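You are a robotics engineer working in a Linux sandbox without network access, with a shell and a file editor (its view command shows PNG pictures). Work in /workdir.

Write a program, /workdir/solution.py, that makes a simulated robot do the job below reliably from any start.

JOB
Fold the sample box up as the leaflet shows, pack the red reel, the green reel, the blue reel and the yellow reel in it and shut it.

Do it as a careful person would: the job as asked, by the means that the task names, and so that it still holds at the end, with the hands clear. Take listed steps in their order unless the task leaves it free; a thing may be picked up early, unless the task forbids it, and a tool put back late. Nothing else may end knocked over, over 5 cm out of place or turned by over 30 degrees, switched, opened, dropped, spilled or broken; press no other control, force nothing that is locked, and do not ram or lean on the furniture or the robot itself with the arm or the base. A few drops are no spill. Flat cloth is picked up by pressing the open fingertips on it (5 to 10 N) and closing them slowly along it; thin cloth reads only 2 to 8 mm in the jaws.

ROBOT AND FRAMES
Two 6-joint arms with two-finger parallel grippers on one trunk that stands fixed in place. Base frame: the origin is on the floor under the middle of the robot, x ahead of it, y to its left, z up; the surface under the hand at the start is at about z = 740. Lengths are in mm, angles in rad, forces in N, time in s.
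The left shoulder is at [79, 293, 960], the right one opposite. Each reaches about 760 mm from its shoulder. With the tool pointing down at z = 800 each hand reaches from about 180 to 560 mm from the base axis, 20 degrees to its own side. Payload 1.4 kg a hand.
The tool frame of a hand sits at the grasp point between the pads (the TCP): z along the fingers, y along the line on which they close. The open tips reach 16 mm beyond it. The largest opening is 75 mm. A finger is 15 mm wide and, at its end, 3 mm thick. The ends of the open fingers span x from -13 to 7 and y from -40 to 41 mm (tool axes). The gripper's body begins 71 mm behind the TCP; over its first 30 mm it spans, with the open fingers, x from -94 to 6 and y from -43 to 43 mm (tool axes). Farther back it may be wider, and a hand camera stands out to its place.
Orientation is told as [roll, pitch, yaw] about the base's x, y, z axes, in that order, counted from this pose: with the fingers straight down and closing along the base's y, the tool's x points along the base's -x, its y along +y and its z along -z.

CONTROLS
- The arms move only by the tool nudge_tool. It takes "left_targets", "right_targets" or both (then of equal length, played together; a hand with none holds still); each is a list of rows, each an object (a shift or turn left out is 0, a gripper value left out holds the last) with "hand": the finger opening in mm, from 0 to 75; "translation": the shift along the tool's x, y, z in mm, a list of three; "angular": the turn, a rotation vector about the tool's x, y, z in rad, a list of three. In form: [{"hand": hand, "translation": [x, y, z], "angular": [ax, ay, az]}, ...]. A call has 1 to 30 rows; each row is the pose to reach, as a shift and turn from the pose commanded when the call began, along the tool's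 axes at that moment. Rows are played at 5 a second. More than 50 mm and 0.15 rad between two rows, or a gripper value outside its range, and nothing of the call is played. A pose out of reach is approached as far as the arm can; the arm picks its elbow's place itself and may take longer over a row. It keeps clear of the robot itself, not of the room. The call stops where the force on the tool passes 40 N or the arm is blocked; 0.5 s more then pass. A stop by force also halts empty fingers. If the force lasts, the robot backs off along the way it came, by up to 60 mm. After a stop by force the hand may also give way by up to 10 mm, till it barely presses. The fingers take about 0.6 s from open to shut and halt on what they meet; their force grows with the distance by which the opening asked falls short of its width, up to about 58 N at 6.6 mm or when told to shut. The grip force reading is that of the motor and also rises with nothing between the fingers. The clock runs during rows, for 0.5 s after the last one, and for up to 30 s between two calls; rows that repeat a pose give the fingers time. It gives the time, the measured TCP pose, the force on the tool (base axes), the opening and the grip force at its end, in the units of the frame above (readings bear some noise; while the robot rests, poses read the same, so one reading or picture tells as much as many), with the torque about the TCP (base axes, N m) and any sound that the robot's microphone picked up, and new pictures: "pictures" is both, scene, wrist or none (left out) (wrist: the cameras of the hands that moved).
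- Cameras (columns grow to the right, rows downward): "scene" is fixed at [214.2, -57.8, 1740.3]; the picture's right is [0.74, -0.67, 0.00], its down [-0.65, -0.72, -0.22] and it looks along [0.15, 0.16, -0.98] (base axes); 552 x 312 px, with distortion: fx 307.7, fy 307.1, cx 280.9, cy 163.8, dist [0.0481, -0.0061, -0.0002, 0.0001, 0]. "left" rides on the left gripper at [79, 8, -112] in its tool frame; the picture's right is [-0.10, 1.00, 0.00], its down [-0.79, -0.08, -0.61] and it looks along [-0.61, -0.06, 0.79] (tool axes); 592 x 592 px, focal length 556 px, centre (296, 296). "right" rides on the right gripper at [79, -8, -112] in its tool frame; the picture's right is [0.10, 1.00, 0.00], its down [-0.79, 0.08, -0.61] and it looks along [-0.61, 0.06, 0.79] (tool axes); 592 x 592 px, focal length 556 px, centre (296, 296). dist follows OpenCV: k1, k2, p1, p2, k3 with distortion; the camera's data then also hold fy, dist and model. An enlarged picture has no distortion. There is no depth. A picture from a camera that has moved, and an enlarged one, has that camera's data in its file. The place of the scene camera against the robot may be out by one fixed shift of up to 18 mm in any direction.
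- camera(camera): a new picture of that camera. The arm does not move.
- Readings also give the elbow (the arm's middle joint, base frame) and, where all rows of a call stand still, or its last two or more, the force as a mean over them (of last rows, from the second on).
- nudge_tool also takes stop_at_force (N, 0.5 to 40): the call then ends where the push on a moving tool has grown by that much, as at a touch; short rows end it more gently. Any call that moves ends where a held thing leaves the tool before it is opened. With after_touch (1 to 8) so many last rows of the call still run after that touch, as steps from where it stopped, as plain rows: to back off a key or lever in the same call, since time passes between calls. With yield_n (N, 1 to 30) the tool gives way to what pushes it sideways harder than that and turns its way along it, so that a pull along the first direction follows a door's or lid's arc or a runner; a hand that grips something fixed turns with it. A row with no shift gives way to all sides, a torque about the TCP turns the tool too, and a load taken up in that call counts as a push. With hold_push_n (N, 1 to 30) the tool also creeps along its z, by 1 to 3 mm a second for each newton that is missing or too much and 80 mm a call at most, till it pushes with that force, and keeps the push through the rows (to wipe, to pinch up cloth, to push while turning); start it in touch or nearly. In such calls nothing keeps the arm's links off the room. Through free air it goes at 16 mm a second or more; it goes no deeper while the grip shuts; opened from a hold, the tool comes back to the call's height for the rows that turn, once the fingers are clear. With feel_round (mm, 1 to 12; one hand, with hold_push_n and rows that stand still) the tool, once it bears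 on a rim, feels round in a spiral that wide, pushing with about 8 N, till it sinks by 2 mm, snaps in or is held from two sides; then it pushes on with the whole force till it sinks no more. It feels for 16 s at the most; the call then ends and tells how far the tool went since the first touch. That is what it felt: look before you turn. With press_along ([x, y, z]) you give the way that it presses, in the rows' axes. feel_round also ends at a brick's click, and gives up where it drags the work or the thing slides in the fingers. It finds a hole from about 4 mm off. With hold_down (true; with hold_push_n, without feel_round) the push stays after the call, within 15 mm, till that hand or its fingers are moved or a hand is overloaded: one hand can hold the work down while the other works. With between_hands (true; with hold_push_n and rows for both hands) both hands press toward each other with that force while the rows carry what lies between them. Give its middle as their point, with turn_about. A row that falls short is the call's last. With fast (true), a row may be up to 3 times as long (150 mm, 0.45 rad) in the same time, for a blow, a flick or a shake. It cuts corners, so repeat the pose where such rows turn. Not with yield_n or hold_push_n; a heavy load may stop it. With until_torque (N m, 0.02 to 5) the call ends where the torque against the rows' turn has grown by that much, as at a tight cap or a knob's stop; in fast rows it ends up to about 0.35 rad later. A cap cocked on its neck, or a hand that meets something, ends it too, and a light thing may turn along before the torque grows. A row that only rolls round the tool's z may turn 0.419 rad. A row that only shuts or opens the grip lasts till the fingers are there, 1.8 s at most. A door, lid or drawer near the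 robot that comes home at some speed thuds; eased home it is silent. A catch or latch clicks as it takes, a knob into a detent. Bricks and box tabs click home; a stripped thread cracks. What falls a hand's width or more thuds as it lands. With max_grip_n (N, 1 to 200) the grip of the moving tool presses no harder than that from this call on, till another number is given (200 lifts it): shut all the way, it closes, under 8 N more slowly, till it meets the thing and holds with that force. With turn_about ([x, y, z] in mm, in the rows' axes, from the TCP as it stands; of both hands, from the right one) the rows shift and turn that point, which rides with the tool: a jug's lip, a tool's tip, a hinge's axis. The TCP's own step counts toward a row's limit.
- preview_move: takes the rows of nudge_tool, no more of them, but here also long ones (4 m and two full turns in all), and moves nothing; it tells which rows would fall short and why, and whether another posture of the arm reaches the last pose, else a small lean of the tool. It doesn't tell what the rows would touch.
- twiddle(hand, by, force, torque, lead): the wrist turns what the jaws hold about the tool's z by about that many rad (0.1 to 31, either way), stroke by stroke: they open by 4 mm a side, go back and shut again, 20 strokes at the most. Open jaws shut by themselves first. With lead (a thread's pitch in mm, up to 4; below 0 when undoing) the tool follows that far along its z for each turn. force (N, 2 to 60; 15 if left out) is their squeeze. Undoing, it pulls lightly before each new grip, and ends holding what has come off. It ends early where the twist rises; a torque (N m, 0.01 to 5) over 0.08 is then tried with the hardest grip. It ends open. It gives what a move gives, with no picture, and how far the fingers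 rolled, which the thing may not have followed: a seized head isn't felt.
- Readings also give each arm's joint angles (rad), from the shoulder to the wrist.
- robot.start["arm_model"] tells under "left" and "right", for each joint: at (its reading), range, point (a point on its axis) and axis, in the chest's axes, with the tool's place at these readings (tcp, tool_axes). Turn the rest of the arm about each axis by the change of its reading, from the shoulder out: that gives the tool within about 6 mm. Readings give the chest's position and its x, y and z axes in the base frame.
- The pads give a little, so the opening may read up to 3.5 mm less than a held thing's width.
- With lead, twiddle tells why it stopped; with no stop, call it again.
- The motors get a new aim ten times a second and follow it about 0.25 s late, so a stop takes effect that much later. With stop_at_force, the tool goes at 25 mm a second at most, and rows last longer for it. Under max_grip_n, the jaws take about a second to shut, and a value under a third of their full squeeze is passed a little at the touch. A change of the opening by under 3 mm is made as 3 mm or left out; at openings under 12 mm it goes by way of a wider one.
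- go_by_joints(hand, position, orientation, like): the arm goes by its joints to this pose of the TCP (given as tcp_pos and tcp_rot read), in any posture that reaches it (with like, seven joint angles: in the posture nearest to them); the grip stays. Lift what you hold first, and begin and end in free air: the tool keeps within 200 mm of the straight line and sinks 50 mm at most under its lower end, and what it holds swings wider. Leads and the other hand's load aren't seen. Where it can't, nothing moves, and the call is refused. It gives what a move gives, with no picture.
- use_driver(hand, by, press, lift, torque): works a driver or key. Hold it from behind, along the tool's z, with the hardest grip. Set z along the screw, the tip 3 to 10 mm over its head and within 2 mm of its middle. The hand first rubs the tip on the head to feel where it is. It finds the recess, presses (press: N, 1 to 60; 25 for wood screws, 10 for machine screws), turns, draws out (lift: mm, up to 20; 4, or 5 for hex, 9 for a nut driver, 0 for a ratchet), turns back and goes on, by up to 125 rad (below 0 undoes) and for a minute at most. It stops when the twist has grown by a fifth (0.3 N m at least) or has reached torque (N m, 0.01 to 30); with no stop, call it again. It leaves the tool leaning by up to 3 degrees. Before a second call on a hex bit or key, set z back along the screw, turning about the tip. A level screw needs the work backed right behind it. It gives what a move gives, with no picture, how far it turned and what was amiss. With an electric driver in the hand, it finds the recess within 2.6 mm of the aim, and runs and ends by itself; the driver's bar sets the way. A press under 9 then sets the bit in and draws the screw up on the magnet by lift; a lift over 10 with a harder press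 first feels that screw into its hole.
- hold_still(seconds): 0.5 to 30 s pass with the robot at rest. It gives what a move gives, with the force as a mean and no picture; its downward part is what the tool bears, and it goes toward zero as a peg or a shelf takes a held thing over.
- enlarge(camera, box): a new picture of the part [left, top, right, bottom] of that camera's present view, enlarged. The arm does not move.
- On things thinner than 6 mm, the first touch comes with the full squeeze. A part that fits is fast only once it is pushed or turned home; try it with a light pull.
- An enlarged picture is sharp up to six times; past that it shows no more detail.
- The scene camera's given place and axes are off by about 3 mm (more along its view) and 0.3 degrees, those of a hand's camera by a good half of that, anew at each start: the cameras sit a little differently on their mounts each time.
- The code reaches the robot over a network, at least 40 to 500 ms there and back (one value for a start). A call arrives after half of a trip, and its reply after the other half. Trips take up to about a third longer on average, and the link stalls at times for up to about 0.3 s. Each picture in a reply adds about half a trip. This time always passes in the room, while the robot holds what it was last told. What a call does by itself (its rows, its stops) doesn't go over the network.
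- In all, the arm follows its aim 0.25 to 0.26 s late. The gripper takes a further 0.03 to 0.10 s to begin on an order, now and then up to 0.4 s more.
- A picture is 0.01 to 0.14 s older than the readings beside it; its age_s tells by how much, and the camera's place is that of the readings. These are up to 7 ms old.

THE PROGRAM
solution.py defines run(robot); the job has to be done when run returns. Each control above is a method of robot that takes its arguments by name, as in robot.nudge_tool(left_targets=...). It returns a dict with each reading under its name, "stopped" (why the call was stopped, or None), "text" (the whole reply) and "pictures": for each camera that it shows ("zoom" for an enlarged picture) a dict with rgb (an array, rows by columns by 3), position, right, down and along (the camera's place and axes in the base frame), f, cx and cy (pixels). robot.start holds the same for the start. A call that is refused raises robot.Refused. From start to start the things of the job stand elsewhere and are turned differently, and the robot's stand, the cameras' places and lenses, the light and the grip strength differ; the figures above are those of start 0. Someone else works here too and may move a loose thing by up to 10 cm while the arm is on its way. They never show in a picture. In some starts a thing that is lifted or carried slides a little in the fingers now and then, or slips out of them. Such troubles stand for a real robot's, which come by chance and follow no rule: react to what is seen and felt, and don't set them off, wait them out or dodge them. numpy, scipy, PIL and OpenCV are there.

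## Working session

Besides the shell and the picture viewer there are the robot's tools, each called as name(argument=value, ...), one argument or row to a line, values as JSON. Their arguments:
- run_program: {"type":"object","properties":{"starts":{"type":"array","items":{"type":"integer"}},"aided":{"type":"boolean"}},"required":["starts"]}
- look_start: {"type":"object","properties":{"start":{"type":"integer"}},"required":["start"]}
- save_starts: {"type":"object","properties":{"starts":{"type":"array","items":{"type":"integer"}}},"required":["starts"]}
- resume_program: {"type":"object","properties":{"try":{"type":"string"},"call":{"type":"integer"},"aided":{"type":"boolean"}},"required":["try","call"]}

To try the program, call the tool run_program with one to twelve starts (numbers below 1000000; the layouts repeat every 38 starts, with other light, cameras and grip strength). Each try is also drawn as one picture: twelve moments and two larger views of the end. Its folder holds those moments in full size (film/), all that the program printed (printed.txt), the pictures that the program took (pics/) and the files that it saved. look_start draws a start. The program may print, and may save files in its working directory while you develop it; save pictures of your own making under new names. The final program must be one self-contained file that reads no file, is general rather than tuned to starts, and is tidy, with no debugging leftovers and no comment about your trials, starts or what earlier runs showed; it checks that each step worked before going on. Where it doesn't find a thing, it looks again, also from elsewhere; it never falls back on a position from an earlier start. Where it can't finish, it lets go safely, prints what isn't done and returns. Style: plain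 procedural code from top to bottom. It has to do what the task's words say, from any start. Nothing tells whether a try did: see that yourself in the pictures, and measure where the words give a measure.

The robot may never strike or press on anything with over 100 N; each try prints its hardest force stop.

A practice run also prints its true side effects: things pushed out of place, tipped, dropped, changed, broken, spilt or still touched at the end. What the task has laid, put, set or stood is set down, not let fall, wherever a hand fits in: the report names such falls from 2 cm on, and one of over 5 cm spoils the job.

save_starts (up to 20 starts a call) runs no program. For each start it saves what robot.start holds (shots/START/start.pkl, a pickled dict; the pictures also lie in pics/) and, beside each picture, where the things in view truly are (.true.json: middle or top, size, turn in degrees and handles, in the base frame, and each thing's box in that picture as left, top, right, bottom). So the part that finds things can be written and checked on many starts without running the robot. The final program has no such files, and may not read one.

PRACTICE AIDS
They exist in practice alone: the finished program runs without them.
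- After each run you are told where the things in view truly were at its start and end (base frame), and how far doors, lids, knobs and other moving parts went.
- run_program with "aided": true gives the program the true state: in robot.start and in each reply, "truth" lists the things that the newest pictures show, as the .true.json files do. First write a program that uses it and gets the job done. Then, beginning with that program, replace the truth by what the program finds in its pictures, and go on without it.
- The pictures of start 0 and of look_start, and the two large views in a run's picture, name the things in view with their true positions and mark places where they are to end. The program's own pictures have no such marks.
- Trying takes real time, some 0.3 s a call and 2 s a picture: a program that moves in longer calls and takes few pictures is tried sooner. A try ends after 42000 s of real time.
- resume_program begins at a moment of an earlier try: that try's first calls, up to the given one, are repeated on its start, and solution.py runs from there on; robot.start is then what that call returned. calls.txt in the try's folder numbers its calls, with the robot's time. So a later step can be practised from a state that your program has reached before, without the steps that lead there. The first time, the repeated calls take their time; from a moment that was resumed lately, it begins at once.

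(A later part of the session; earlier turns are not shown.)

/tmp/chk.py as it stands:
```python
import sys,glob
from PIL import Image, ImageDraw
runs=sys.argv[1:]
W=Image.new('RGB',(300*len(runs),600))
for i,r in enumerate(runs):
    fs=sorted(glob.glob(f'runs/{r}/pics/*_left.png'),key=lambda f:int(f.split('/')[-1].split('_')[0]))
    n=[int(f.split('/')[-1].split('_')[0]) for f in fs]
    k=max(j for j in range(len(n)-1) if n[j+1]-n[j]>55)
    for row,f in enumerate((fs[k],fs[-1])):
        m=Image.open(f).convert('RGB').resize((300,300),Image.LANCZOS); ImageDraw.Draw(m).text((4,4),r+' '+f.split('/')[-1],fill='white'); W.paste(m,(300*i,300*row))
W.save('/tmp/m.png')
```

run_program(
  starts=[1016,1011,1026,1033,1038,1029],
)

```text
start 1016: the program ran to its end; ended at 1758 s after 733 calls; force stops 0; side effects: none; picture: runs/157_start1016/film.png
truly, at the start (base frame, mm): sample box middle [353.0, 31.0, 741.0], turned -107.0 degrees; sample box inside top [355.0, 30.0, 743.0], turned -107.0 degrees; reel middle [380.0, 301.0, 754.0], turned 148.0 degrees; reel middle [335.0, -271.0, 754.0], turned -77.0 degrees; reel middle [423.0, -252.0, 754.0], turned -77.0 degrees; sample box left side middle [383.0, 132.0, 741.0], turned to -0.0 degrees (shut 90.0, open 0.0); sample box left front ear middle [290.0, 160.0, 741.0], turned to -0.0 degrees (shut 90.0, open 0.0); sample box left back ear middle [474.0, 105.0, 741.0], turned to 0.0 degrees (shut 90.0, open 0.0); sample box front wall middle [261.0, 58.0, 741.0], turned to -0.0 degrees (shut 90.0, open 0.0); sample box wall top middle [235.0, 66.0, 741.0], turned to -0.0 degrees (shut 90.0, open 0.0); sample box right front ear middle [229.0, -43.0, 741.0], turned to -0.0 degrees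 (shut 90.0, open 0.0); first sample tray middle [404.0, 339.0, 746.0], turned 148.0 degrees; sample box right side middle [323.0, -71.0, 741.0], turned to -0.0 degrees (shut 90.0, open 0.0); sample box inner wall middle [209.0, 74.0, 741.0], turned to 0.0 degrees (shut 90.0, open 0.0); sample box back wall middle [445.0, 3.0, 741.0], turned to -0.0 degrees (shut 90.0, open 0.0); sample box right back ear middle [414.0, -98.0, 741.0], turned to 0.0 degrees (shut 90.0, open 0.0)
truly, at the end (base frame, mm): sample box middle [366.0, 7.0, 741.0], turned -89.0 degrees; sample box inside top [368.0, 7.0, 743.0], turned -89.0 degrees; second sample tray middle [379.0, -262.0, 746.0], turned -77.0 degrees; first sample tray middle [404.0, 339.0, 746.0], turned 148.0 degrees; sample box left side middle [364.0, 89.0, 766.0], turned to 90.2 degrees (shut 90.0, open 0.0); sample box left lid wing middle [368.0, 84.0, 772.0], turned to 90.0 degrees (shut 90.0, open 0.0); sample box left front ear middle [296.0, 58.0, 765.0], turned to 89.6 degrees (shut 90.0, open 0.0); sample box right side middle [368.0, -75.0, 766.0], turned to 89.1 degrees (shut 90.0, open 0.0); sample box wall top middle [297.0, 6.0, 790.0], turned to 86.8 degrees (shut 90.0, open 0.0); sample box lid flap middle [306.0, 6.0, 771.0], turned to 87.5 degrees (shut 90.0, open 0.0); sample box front wall middle [294.0, 6.0, 766.0], turned to 89.4 degrees (shut 90.0, open 0.0); sample box inner wall middle [301.0, 6.0, 766.0], turned to 92.4 degrees (shut 90.0, open 0.0); sample box lid middle [373.0, 7.0, 790.0], turned to 92.0 degrees (shut 90.0, open 0.0); sample box back wall middle [439.0, 9.0, 766.0], turned to 87.3 degrees (shut 90.0, open 0.0)
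truly, parts that move: sample box left side turns from 90 (shut) to 0 (open) degrees: -0 at the start, -0 to 145 on the way, 90.2 at the end; sample box left front ear turns from 90 (shut) to 0 (open) degrees: -0 at the start, -23.9 to 172 on the way, 89.6 at the end; sample box left back ear turns from 90 (shut) to 0 (open) degrees: 0 at the start, -23.8 to 172 on the way, 89.4 at the end; sample box front wall turns from 90 (shut) to 0 (open) degrees: -0 at the start, -0 to 90.7 on the way, 89.4 at the end; sample box wall top turns from 90 (shut) to 0 (open) degrees: -0 at the start, -0 to 98 on the way, 86.8 at the end; sample box right front ear turns from 90 (shut) to 0 (open) degrees: -0 at the start, -23.3 to 172 on the way, 89.6 at the end; sample box right side turns from 90 (shut) to 0 (open) degrees: -0 at the start, -0 to 144.8 on the way, 89.1 at the end; sample box inner wall turns from 90 (shut) to 0 (open) degrees: 0 at the start, 0 to 110.6 on the way, 92.4 at the end
The box is folded, packed and shut.

start 1011: the program ran to its end; ended at 2203 s after 813 calls; force stops 0; side effects: none; picture: runs/157_start1011/film.png
truly, at the start (base frame, mm): sample box middle [311.0, -153.0, 741.0], turned -85.0 degrees; reel middle [398.0, 217.0, 754.0], turned -142.0 degrees; sample box inside top [313.0, -153.0, 743.0], turned -85.0 degrees; reel middle [454.0, 147.0, 754.0], turned -142.0 degrees; reel middle [304.0, -392.0, 754.0], turned -92.0 degrees; reel middle [394.0, -395.0, 754.0], turned -92.0 degrees; sample box right side middle [321.0, -259.0, 741.0], turned to -0.0 degrees (shut 90.0, open 0.0); sample box left side middle [302.0, -48.0, 741.0], turned to -0.0 degrees (shut 90.0, open 0.0); sample box right front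 ear middle [223.0, -267.0, 741.0], turned to -0.0 degrees (shut 90.0, open 0.0); second sample tray middle [349.0, -393.0, 746.0], turned -92.0 degrees; sample box left front ear middle [205.0, -57.0, 741.0], turned to -0.0 degrees (shut 90.0, open 0.0); sample box right back ear middle [415.0, -250.0, 741.0], turned to 0.0 degrees (shut 90.0, open 0.0); sample box left back ear middle [397.0, -40.0, 741.0], turned to 0.0 degrees (shut 90.0, open 0.0); sample box front wall middle [216.0, -162.0, 741.0], turned to -0.0 degrees (shut 90.0, open 0.0); sample box wall top middle [189.0, -164.0, 741.0], turned to -0.0 degrees (shut 90.0, open 0.0); sample box inner wall middle [162.0, -166.0, 741.0], turned to 0.0 degrees (shut 90.0, open 0.0)
truly, at the end (base frame, mm): sample box middle [370.0, -44.0, 741.0], turned -88.0 degrees; sample box inside top [372.0, -44.0, 743.0], turned -88.0 degrees; reel middle [351.0, -10.0, 753.0], turned -120.0 degrees; second sample tray middle [349.0, -393.0, 746.0], turned -92.0 degrees; sample box right side middle [373.0, -126.0, 766.0], turned to 89.1 degrees (shut 90.0, open 0.0); sample box right lid wing middle [376.0, -119.0, 772.0], turned to 94.6 degrees (shut 90.0, open 0.0); first sample tray middle [426.0, 182.0, 746.0], turned -142.0 degrees; sample box wall top middle [302.0, -46.0, 790.0], turned to 86.0 degrees (shut 90.0, open 0.0); sample box lid flap middle [310.0, -46.0, 771.0], turned to 89.1 degrees (shut 90.0, open 0.0); sample box front wall middle [299.0, -46.0, 766.0], turned to 89.4 degrees (shut 90.0, open 0.0); sample box inner wall middle [306.0, -46.0, 766.0], turned to 93.1 degrees (shut 90.0, open 0.0); sample box lid middle [376.0, -44.0, 790.0], turned to 90.7 degrees (shut 90.0, open 0.0); sample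 box left side middle [368.0, 38.0, 766.0], turned to 90.0 degrees (shut 90.0, open 0.0); sample box left lid wing middle [371.0, 33.0, 772.0], turned to 90.4 degrees (shut 90.0, open 0.0); sample box left front ear middle [300.0, 6.0, 766.0], turned to 89.6 degrees (shut 90.0, open 0.0); sample box back wall middle [443.0, -42.0, 766.0], turned to 88.7 degrees (shut 90.0, open 0.0)
truly, parts that move: sample box right side turns from 90 (shut) to 0 (open) degrees: -0 at the start, -0 to 149.3 on the way, 89.1 at the end; sample box left side turns from 90 (shut) to 0 (open) degrees: -0 at the start, -0 to 145.3 on the way, 90 at the end; sample box right front ear turns from 90 (shut) to 0 (open) degrees: -0 at the start, -38.1 to 172 on the way, 89.6 at the end; sample box left front ear turns from 90 (shut) to 0 (open) degrees: -0 at the start, -24.7 to 172 on the way, 89.6 at the end; sample box right back ear turns from 90 (shut) to 0 (open) degrees: 0 at the start, -38.1 to 172 on the way, 89.7 at the end; sample box left back ear turns from 90 (shut) to 0 (open) degrees: 0 at the start, -24.7 to 172 on the way, 89.9 at the end; sample box front wall turns from 90 (shut) to 0 (open) degrees: -0 at the start, -0 to 90.7 on the way, 89.4 at the end; sample box wall top turns from 90 (shut) to 0 (open) degrees: -0 at the start, -0 to 97.2 on the way, 86 at the end
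Trying to roll the front wall over: a move fell short.
The box is folded, packed and shut.

start 1026: the program ran to its end; ended at 2066 s after 835 calls; force stops 0; side effects: none; picture: runs/157_start1026/film.png
truly, at the start (base frame, mm): sample box middle [408.0, 40.0, 741.0], turned -78.0 degrees; sample box inside top [410.0, 41.0, 743.0], turned -78.0 degrees; reel middle [316.0, 322.0, 754.0], turned 152.0 degrees; reel middle [393.0, -199.0, 754.0], turned -117.0 degrees; reel middle [473.0, -239.0, 754.0], turned -117.0 degrees; sample box right front ear middle [335.0, -83.0, 741.0], turned to -0.0 degrees (shut 90.0, open 0.0); sample box wall top middle [288.0, 15.0, 741.0], turned to -0.0 degrees (shut 90.0, open 0.0); sample box front wall middle [315.0, 21.0, 741.0], turned to -0.0 degrees (shut 90.0, open 0.0); sample box inner wall middle [261.0, 9.0, 741.0], turned to 0.0 degrees (shut 90.0, open 0.0); sample box right side middle [430.0, -63.0, 741.0], turned to -0.0 degrees (shut 90.0, open 0.0); second sample tray middle [433.0, -219.0, 746.0], turned -117.0 degrees; sample box left front ear middle [291.0, 124.0, 741.0], turned to -0.0 degrees (shut 90.0, open 0.0); sample box right back ear middle [523.0, -43.0, 741.0], turned to 0.0 degrees (shut 90.0, open 0.0); sample box left side middle [387.0, 144.0, 741.0], turned to -0.0 degrees (shut 90.0, open 0.0); sample box back wall middle [502.0, 60.0, 741.0], turned to -0.0 degrees (shut 90.0, open 0.0); first sample tray middle [337.0, 362.0, 746.0], turned 152.0 degrees
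truly, at the end (base frame, mm): sample box middle [362.0, 1.0, 741.0], turned -90.0 degrees; first sample tray middle [337.0, 362.0, 746.0], turned 152.0 degrees; second sample tray middle [433.0, -219.0, 746.0], turned -117.0 degrees; sample box left side middle [362.0, 82.0, 766.0], turned to 90.1 degrees (shut 90.0, open 0.0); sample box left lid wing middle [366.0, 78.0, 772.0], turned to 90.8 degrees (shut 90.0, open 0.0); sample box left front ear middle [294.0, 53.0, 765.0], turned to 89.6 degrees (shut 90.0, open 0.0); sample box right side middle [363.0, -81.0, 766.0], turned to 89.9 degrees (shut 90.0, open 0.0); sample box right lid wing middle [367.0, -76.0, 772.0], turned to 90.7 degrees (shut 90.0, open 0.0); sample box wall top middle [294.0, 1.0, 790.0], turned to 87.1 degrees (shut 90.0, open 0.0); sample box lid flap middle [302.0, 1.0, 772.0], turned to 87.5 degrees (shut 90.0, open 0.0); sample box front wall middle [291.0, 0.0, 766.0], turned to 89.4 degrees (shut 90.0, open 0.0); sample box inner wall middle [298.0, 1.0, 766.0], turned to 92.1 degrees (shut 90.0, open 0.0); sample box lid middle [370.0, 1.0, 790.0], turned to 92.0 degrees (shut 90.0, open 0.0); sample box back wall middle [435.0, 1.0, 766.0], turned to 87.3 degrees (shut 90.0, open 0.0)
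truly, parts that move: sample box right front ear turns from 90 (shut) to 0 (open) degrees: -0 at the start, -28.3 to 172 on the way, 89.6 at the end; sample box wall top turns from 90 (shut) to 0 (open) degrees: -0 at the start, -0 to 98 on the way, 87.1 at the end; sample box front wall turns from 90 (shut) to 0 (open) degrees: -0 at the start, -0 to 90.7 on the way, 89.4 at the end; sample box inner wall turns from 90 (shut) to 0 (open) degrees: 0 at the start, 0 to 110.3 on the way, 92.1 at the end; sample box right side turns from 90 (shut) to 0 (open) degrees: -0 at the start, -0 to 147 on the way, 89.9 at the end; sample box left front ear turns from 90 (shut) to 0 (open) degrees: -0 at the start, -27.9 to 172 on the way, 89.6 at the end; sample box right back ear turns from 90 (shut) to 0 (open) degrees: 0 at the start, -28.2 to 172 on the way, 89.4 at the end; sample box left side turns from 90 (shut) to 0 (open) degrees: -0 at the start, -0 to 146.9 on the way, 90.1 at the end
Trying to fold the right side up: a move fell short.
The box is folded, packed and shut.

start 1033: the program ran to its end; ended at 2042 s after 777 calls; force stops 0; side effects: none; picture: runs/157_start1033/film.png
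truly, at the start (base frame, mm): sample box middle [306.0, -21.0, 741.0], turned -90.0 degrees; reel middle [336.0, 304.0, 754.0], turned 93.0 degrees; sample box inside top [307.0, -21.0, 743.0], turned -90.0 degrees; reel middle [246.0, 299.0, 754.0], turned 93.0 degrees; reel middle [303.0, -382.0, 754.0], turned -19.0 degrees; reel middle [332.0, -297.0, 754.0], turned -19.0 degrees; sample box left side middle [305.0, 85.0, 741.0], turned to -0.0 degrees (shut 90.0, open 0.0); sample box right side middle [306.0, -126.0, 741.0], turned to -0.0 degrees (shut 90.0, open 0.0); sample box right back ear middle [401.0, -126.0, 741.0], turned to 0.0 degrees (shut 90.0, open 0.0); sample box left back ear middle [400.0, 85.0, 741.0], turned to 0.0 degrees (shut 90.0, open 0.0); sample box left front ear middle [207.0, 84.0, 741.0], turned to -0.0 degrees (shut 90.0, open 0.0); second sample tray middle [318.0, -340.0, 746.0], turned -19.0 degrees; sample box right front ear middle [209.0, -127.0, 741.0], turned to -0.0 degrees (shut 90.0, open 0.0); sample box back wall middle [401.0, -20.0, 741.0], turned to -0.0 degrees (shut 90.0, open 0.0); sample box front wall middle [210.0, -21.0, 741.0], turned to -0.0 degrees (shut 90.0, open 0.0); sample box right lid wing middle [495.0, -115.0, 741.0], turned to 0.0 degrees (shut 90.0, open 0.0)
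truly, at the end (base frame, mm): sample box middle [369.0, 6.0, 741.0], turned -89.0 degrees; first sample tray middle [291.0, 301.0, 746.0], turned 93.0 degrees; second sample tray middle [318.0, -340.0, 746.0], turned -19.0 degrees; sample box left side middle [368.0, 87.0, 766.0], turned to 90.2 degrees (shut 90.0, open 0.0); sample box left lid wing middle [372.0, 83.0, 773.0], turned to 90.8 degrees (shut 90.0, open 0.0); sample box left front ear middle [300.0, 57.0, 765.0], turned to 89.6 degrees (shut 90.0, open 0.0); sample box right side middle [369.0, -76.0, 766.0], turned to 90.1 degrees (shut 90.0, open 0.0); sample box right lid wing middle [373.0, -70.0, 773.0], turned to 93.2 degrees (shut 90.0, open 0.0); sample box wall top middle [300.0, 5.0, 790.0], turned to 87.0 degrees (shut 90.0, open 0.0); sample box lid flap middle [308.0, 5.0, 772.0], turned to 87.7 degrees (shut 90.0, open 0.0); sample box front wall middle [297.0, 5.0, 766.0], turned to 89.4 degrees (shut 90.0, open 0.0); sample box inner wall middle [304.0, 5.0, 766.0], turned to 92.1 degrees (shut 90.0, open 0.0); sample box lid middle [376.0, 6.0, 791.0], turned to 91.7 degrees (shut 90.0, open 0.0); sample box back wall middle [441.0, 6.0, 766.0], turned to 87.3 degrees (shut 90.0, open 0.0)
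truly, parts that move: sample box left side turns from 90 (shut) to 0 (open) degrees: -0 at the start, -0 to 148.4 on the way, 90.2 at the end; sample box right side turns from 90 (shut) to 0 (open) degrees: -0 at the start, -0 to 147.7 on the way, 90.1 at the end; sample box right back ear turns from 90 (shut) to 0 (open) degrees: 0 at the start, -31 to 172 on the way, 89.4 at the end; sample box left back ear turns from 90 (shut) to 0 (open) degrees: 0 at the start, -33.9 to 172 on the way, 89.4 at the end; sample box left front ear turns from 90 (shut) to 0 (open) degrees: -0 at the start, -34 to 172 on the way, 89.6 at the end; sample box right front ear turns from 90 (shut) to 0 (open) degrees: -0 at the start, -31 to 172 on the way, 89.6 at the end; sample box back wall turns from 90 (shut) to 0 (open) degrees: -0 at the start, -1 to 90.5 on the way, 87.3 at the end; sample box front wall turns from 90 (shut) to 0 (open) degrees: -0 at the start, -0 to 90.7 on the way, 89.4 at the end
The box is folded, packed and shut.

start 1038: the program ran to its end; ended at 1862 s after 769 calls; force stops 0; side effects: none; picture: runs/157_start1038/film.png
truly, at the start (base frame, mm): sample box middle [312.0, 80.0, 741.0], turned -109.0 degrees; reel middle [314.0, 345.0, 754.0], turned -14.0 degrees; sample box inside top [313.0, 79.0, 743.0], turned -109.0 degrees; reel middle [336.0, 432.0, 754.0], turned -14.0 degrees; reel middle [364.0, -180.0, 754.0], turned -120.0 degrees; reel middle [442.0, -225.0, 754.0], turned -120.0 degrees; sample box right side middle [278.0, -21.0, 741.0], turned to -0.0 degrees (shut 90.0, open 0.0); sample box right front ear middle [186.0, 11.0, 741.0], turned to -0.0 degrees (shut 90.0, open 0.0); first sample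 tray middle [325.0, 389.0, 746.0], turned -14.0 degrees; sample box right back ear middle [368.0, -51.0, 741.0], turned to 0.0 degrees (shut 90.0, open 0.0); sample box left side middle [345.0, 180.0, 741.0], turned to -0.0 degrees (shut 90.0, open 0.0); sample box front wall middle [221.0, 110.0, 741.0], turned to -0.0 degrees (shut 90.0, open 0.0); sample box left front ear middle [253.0, 211.0, 741.0], turned to -0.0 degrees (shut 90.0, open 0.0); sample box wall top middle [195.0, 119.0, 741.0], turned to -0.0 degrees (shut 90.0, open 0.0); sample box back wall middle [402.0, 49.0, 741.0], turned to -0.0 degrees (shut 90.0, open 0.0); sample box inner wall middle [169.0, 127.0, 741.0], turned to 0.0 degrees (shut 90.0, open 0.0)
truly, at the end (base frame, mm): sample box middle [376.0, 18.0, 741.0], turned -92.0 degrees; sample box inside top [378.0, 18.0, 743.0], turned -92.0 degrees; reel middle [361.0, 51.0, 753.0], turned -3.0 degrees; first sample tray middle [325.0, 389.0, 746.0], turned -14.0 degrees; second sample tray middle [403.0, -203.0, 746.0], turned -120.0 degrees; sample box left front ear middle [309.0, 72.0, 766.0], turned to 89.6 degrees (shut 90.0, open 0.0); sample box left side middle [379.0, 99.0, 766.0], turned to 90.0 degrees (shut 90.0, open 0.0); sample box left lid wing middle [383.0, 95.0, 772.0], turned to 90.3 degrees (shut 90.0, open 0.0); sample box wall top middle [308.0, 20.0, 790.0], turned to 86.3 degrees (shut 90.0, open 0.0); sample box right side middle [374.0, -64.0, 766.0], turned to 89.1 degrees (shut 90.0, open 0.0); sample box lid flap middle [316.0, 20.0, 771.0], turned to 87.5 degrees (shut 90.0, open 0.0); sample box front wall middle [304.0, 20.0, 766.0], turned to 89.4 degrees (shut 90.0, open 0.0); sample box inner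 wall middle [312.0, 20.0, 766.0], turned to 92.9 degrees (shut 90.0, open 0.0); sample box lid middle [383.0, 18.0, 790.0], turned to 92.0 degrees (shut 90.0, open 0.0); sample box back wall middle [449.0, 16.0, 766.0], turned to 87.3 degrees (shut 90.0, open 0.0)
truly, parts that move: sample box right side turns from 90 (shut) to 0 (open) degrees: -0 at the start, -0 to 145.6 on the way, 89.1 at the end; sample box right front ear turns from 90 (shut) to 0 (open) degrees: -0 at the start, -25.5 to 172 on the way, 89.6 at the end; sample box right back ear turns from 90 (shut) to 0 (open) degrees: 0 at the start, -25.4 to 172 on the way, 89.4 at the end; sample box left side turns from 90 (shut) to 0 (open) degrees: -0 at the start, -0 to 145.5 on the way, 90 at the end; sample box front wall turns from 90 (shut) to 0 (open) degrees: -0 at the start, -0 to 90.7 on the way, 89.4 at the end; sample box left front ear turns from 90 (shut) to 0 (open) degrees: -0 at the start, -25.4 to 172 on the way, 89.6 at the end; sample box wall top turns from 90 (shut) to 0 (open) degrees: -0 at the start, -0 to 97.6 on the way, 86.3 at the end; sample box back wall turns from 90 (shut) to 0 (open) degrees: -0 at the start, -1 to 90.6 on the way, 87.3 at the end
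The box is folded, packed and shut.

start 1029: the program ran to its end; ended at 1902 s after 790 calls; force stops 0; side effects: none; picture: runs/157_start1029/film.png
truly, at the start (base frame, mm): sample box middle [421.0, 24.0, 741.0], turned -106.0 degrees; reel middle [497.0, 382.0, 754.0], turned -3.0 degrees; sample box inside top [423.0, 24.0, 743.0], turned -106.0 degrees; reel middle [502.0, 472.0, 754.0], turned -3.0 degrees; reel middle [479.0, -225.0, 754.0], turned -111.0 degrees; reel middle [563.0, -257.0, 754.0], turned -111.0 degrees; sample box left front ear middle [357.0, 153.0, 741.0], turned to -0.0 degrees (shut 90.0, open 0.0); sample box inner wall middle [277.0, 66.0, 741.0], turned to 0.0 degrees (shut 90.0, open 0.0); sample box left side middle [451.0, 126.0, 741.0], turned to -0.0 degrees (shut 90.0, open 0.0); sample box wall top middle [303.0, 59.0, 741.0], turned to -0.0 degrees (shut 90.0, open 0.0); sample box front wall middle [329.0, 51.0, 741.0], turned to -0.0 degrees (shut 90.0, open 0.0); sample box left back ear middle [542.0, 99.0, 741.0], turned to 0.0 degrees (shut 90.0, open 0.0); first sample tray middle [500.0, 427.0, 746.0], turned -3.0 degrees; sample box right front ear middle [298.0, -50.0, 741.0], turned to -0.0 degrees (shut 90.0, open 0.0); sample box back wall middle [513.0, -3.0, 741.0], turned to -0.0 degrees (shut 90.0, open 0.0); second sample tray middle [521.0, -241.0, 746.0], turned -111.0 degrees
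truly, at the end (base frame, mm): sample box middle [364.0, 9.0, 741.0], turned -86.0 degrees; sample box inside top [366.0, 10.0, 743.0], turned -86.0 degrees; sample box left side middle [358.0, 91.0, 766.0], turned to 89.8 degrees (shut 90.0, open 0.0); sample box left lid wing middle [363.0, 86.0, 772.0], turned to 90.4 degrees (shut 90.0, open 0.0); sample box left front ear middle [292.0, 56.0, 766.0], turned to 89.6 degrees (shut 90.0, open 0.0); sample box right side middle [371.0, -72.0, 766.0], turned to 90.0 degrees (shut 90.0, open 0.0); sample box wall top middle [296.0, 4.0, 790.0], turned to 87.5 degrees (shut 90.0, open 0.0); second sample tray middle [521.0, -241.0, 746.0], turned -111.0 degrees; sample box lid flap middle [304.0, 5.0, 771.0], turned to 87.4 degrees (shut 90.0, open 0.0); sample box front wall middle [293.0, 4.0, 766.0], turned to 89.4 degrees (shut 90.0, open 0.0); sample box inner wall middle [300.0, 4.0, 766.0], turned to 91.7 degrees (shut 90.0, open 0.0); first sample tray middle [500.0, 427.0, 746.0], turned -3.0 degrees; sample box lid middle [372.0, 10.0, 790.0], turned to 92.1 degrees (shut 90.0, open 0.0); sample box back wall middle [437.0, 15.0, 766.0], turned to 87.3 degrees (shut 90.0, open 0.0)
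truly, parts that move: sample box left front ear turns from 90 (shut) to 0 (open) degrees: -0 at the start, -24.3 to 172 on the way, 89.6 at the end; sample box inner wall turns from 90 (shut) to 0 (open) degrees: 0 at the start, 0 to 110.6 on the way, 91.7 at the end; sample box left side turns from 90 (shut) to 0 (open) degrees: -0 at the start, -0 to 145.2 on the way, 89.8 at the end; sample box wall top turns from 90 (shut) to 0 (open) degrees: -0 at the start, -0 to 98.1 on the way, 87.5 at the end; sample box front wall turns from 90 (shut) to 0 (open) degrees: -0 at the start, -0 to 90.7 on the way, 89.4 at the end; sample box left back ear turns from 90 (shut) to 0 (open) degrees: 0 at the start, -24.3 to 172 on the way, 89.4 at the end; sample box right front ear turns from 90 (shut) to 0 (open) degrees: -0 at the start, -26.4 to 172 on the way, 89.6 at the end; sample box back wall turns from 90 (shut) to 0 (open) degrees: -0 at the start, -1 to 90.3 on the way, 87.3 at the end
The box is folded, packed and shut.
```

```bash
cd /workdir; cmp solution.py dev/final_v3.py && cmp solution.py runs/157_start1029/solution.py && echo "same as tested"; grep -n -i -E "open\(|pickle|truth|debug|TODO|start [0-9]|trial" solution.py; python3 /tmp/chk.py 157_start1016 157_start1011 157_start1026 157_start1033 157_start1038 157_start1029; cat runs/15[67]_start*/printed.txt | sort | uniq -c
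```

```text
same as tested
     12 The box is folded, packed and shut.
      1 Trying to fold the right side up: a move fell short.
      1 Trying to pack the blue reel: a move was stopped in row 6 (right hand): the held thing left the tool; the commanded pose is now the measured one.
      1 Trying to pack the green reel: a move was stopped in row 15 (left hand): the held thing left the tool; the commanded pose is now the measured one.
      1 Trying to pack the yellow reel: a move was stopped in row 5 (right hand): the held thing left the tool; the commanded pose is now the measured one.
      1 Trying to roll the front wall over: a move fell short.
```

View /tmp/m.png

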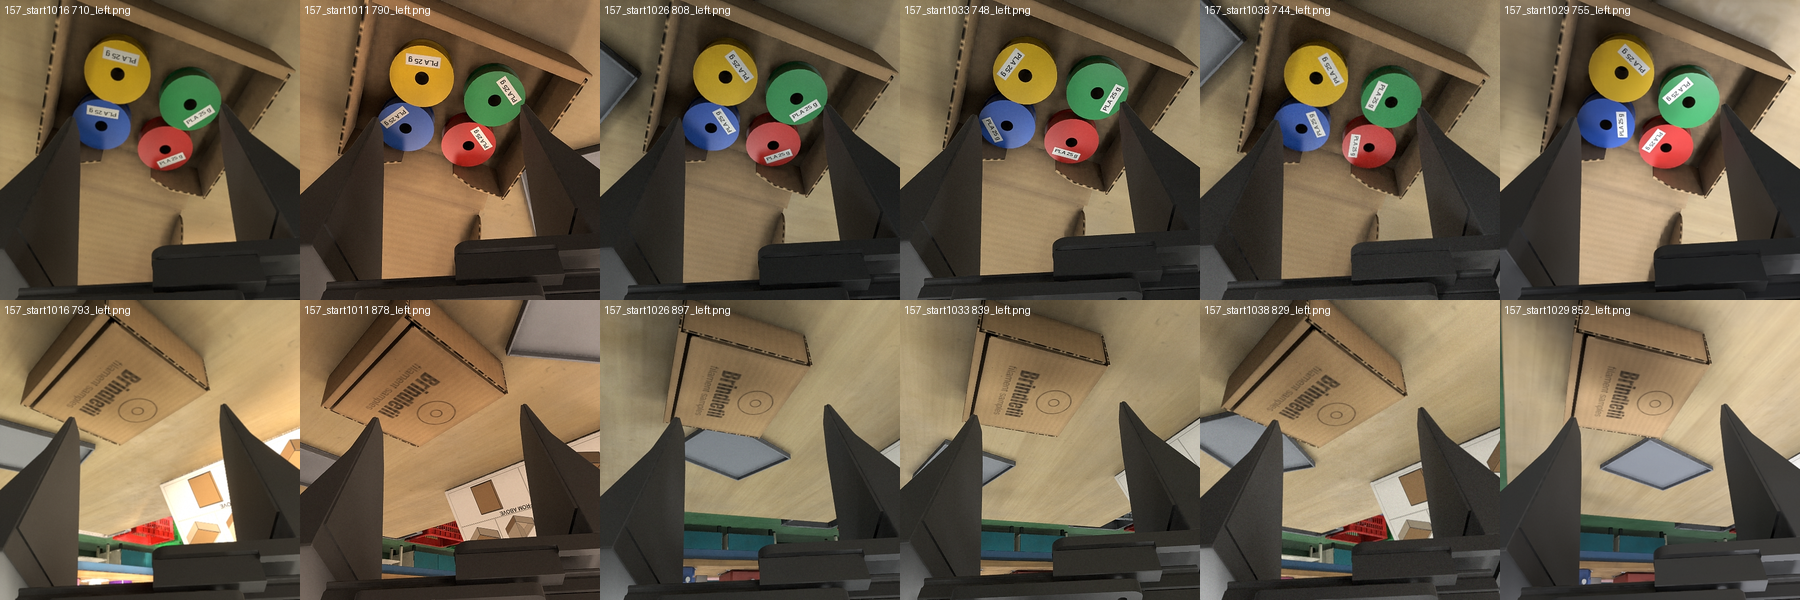

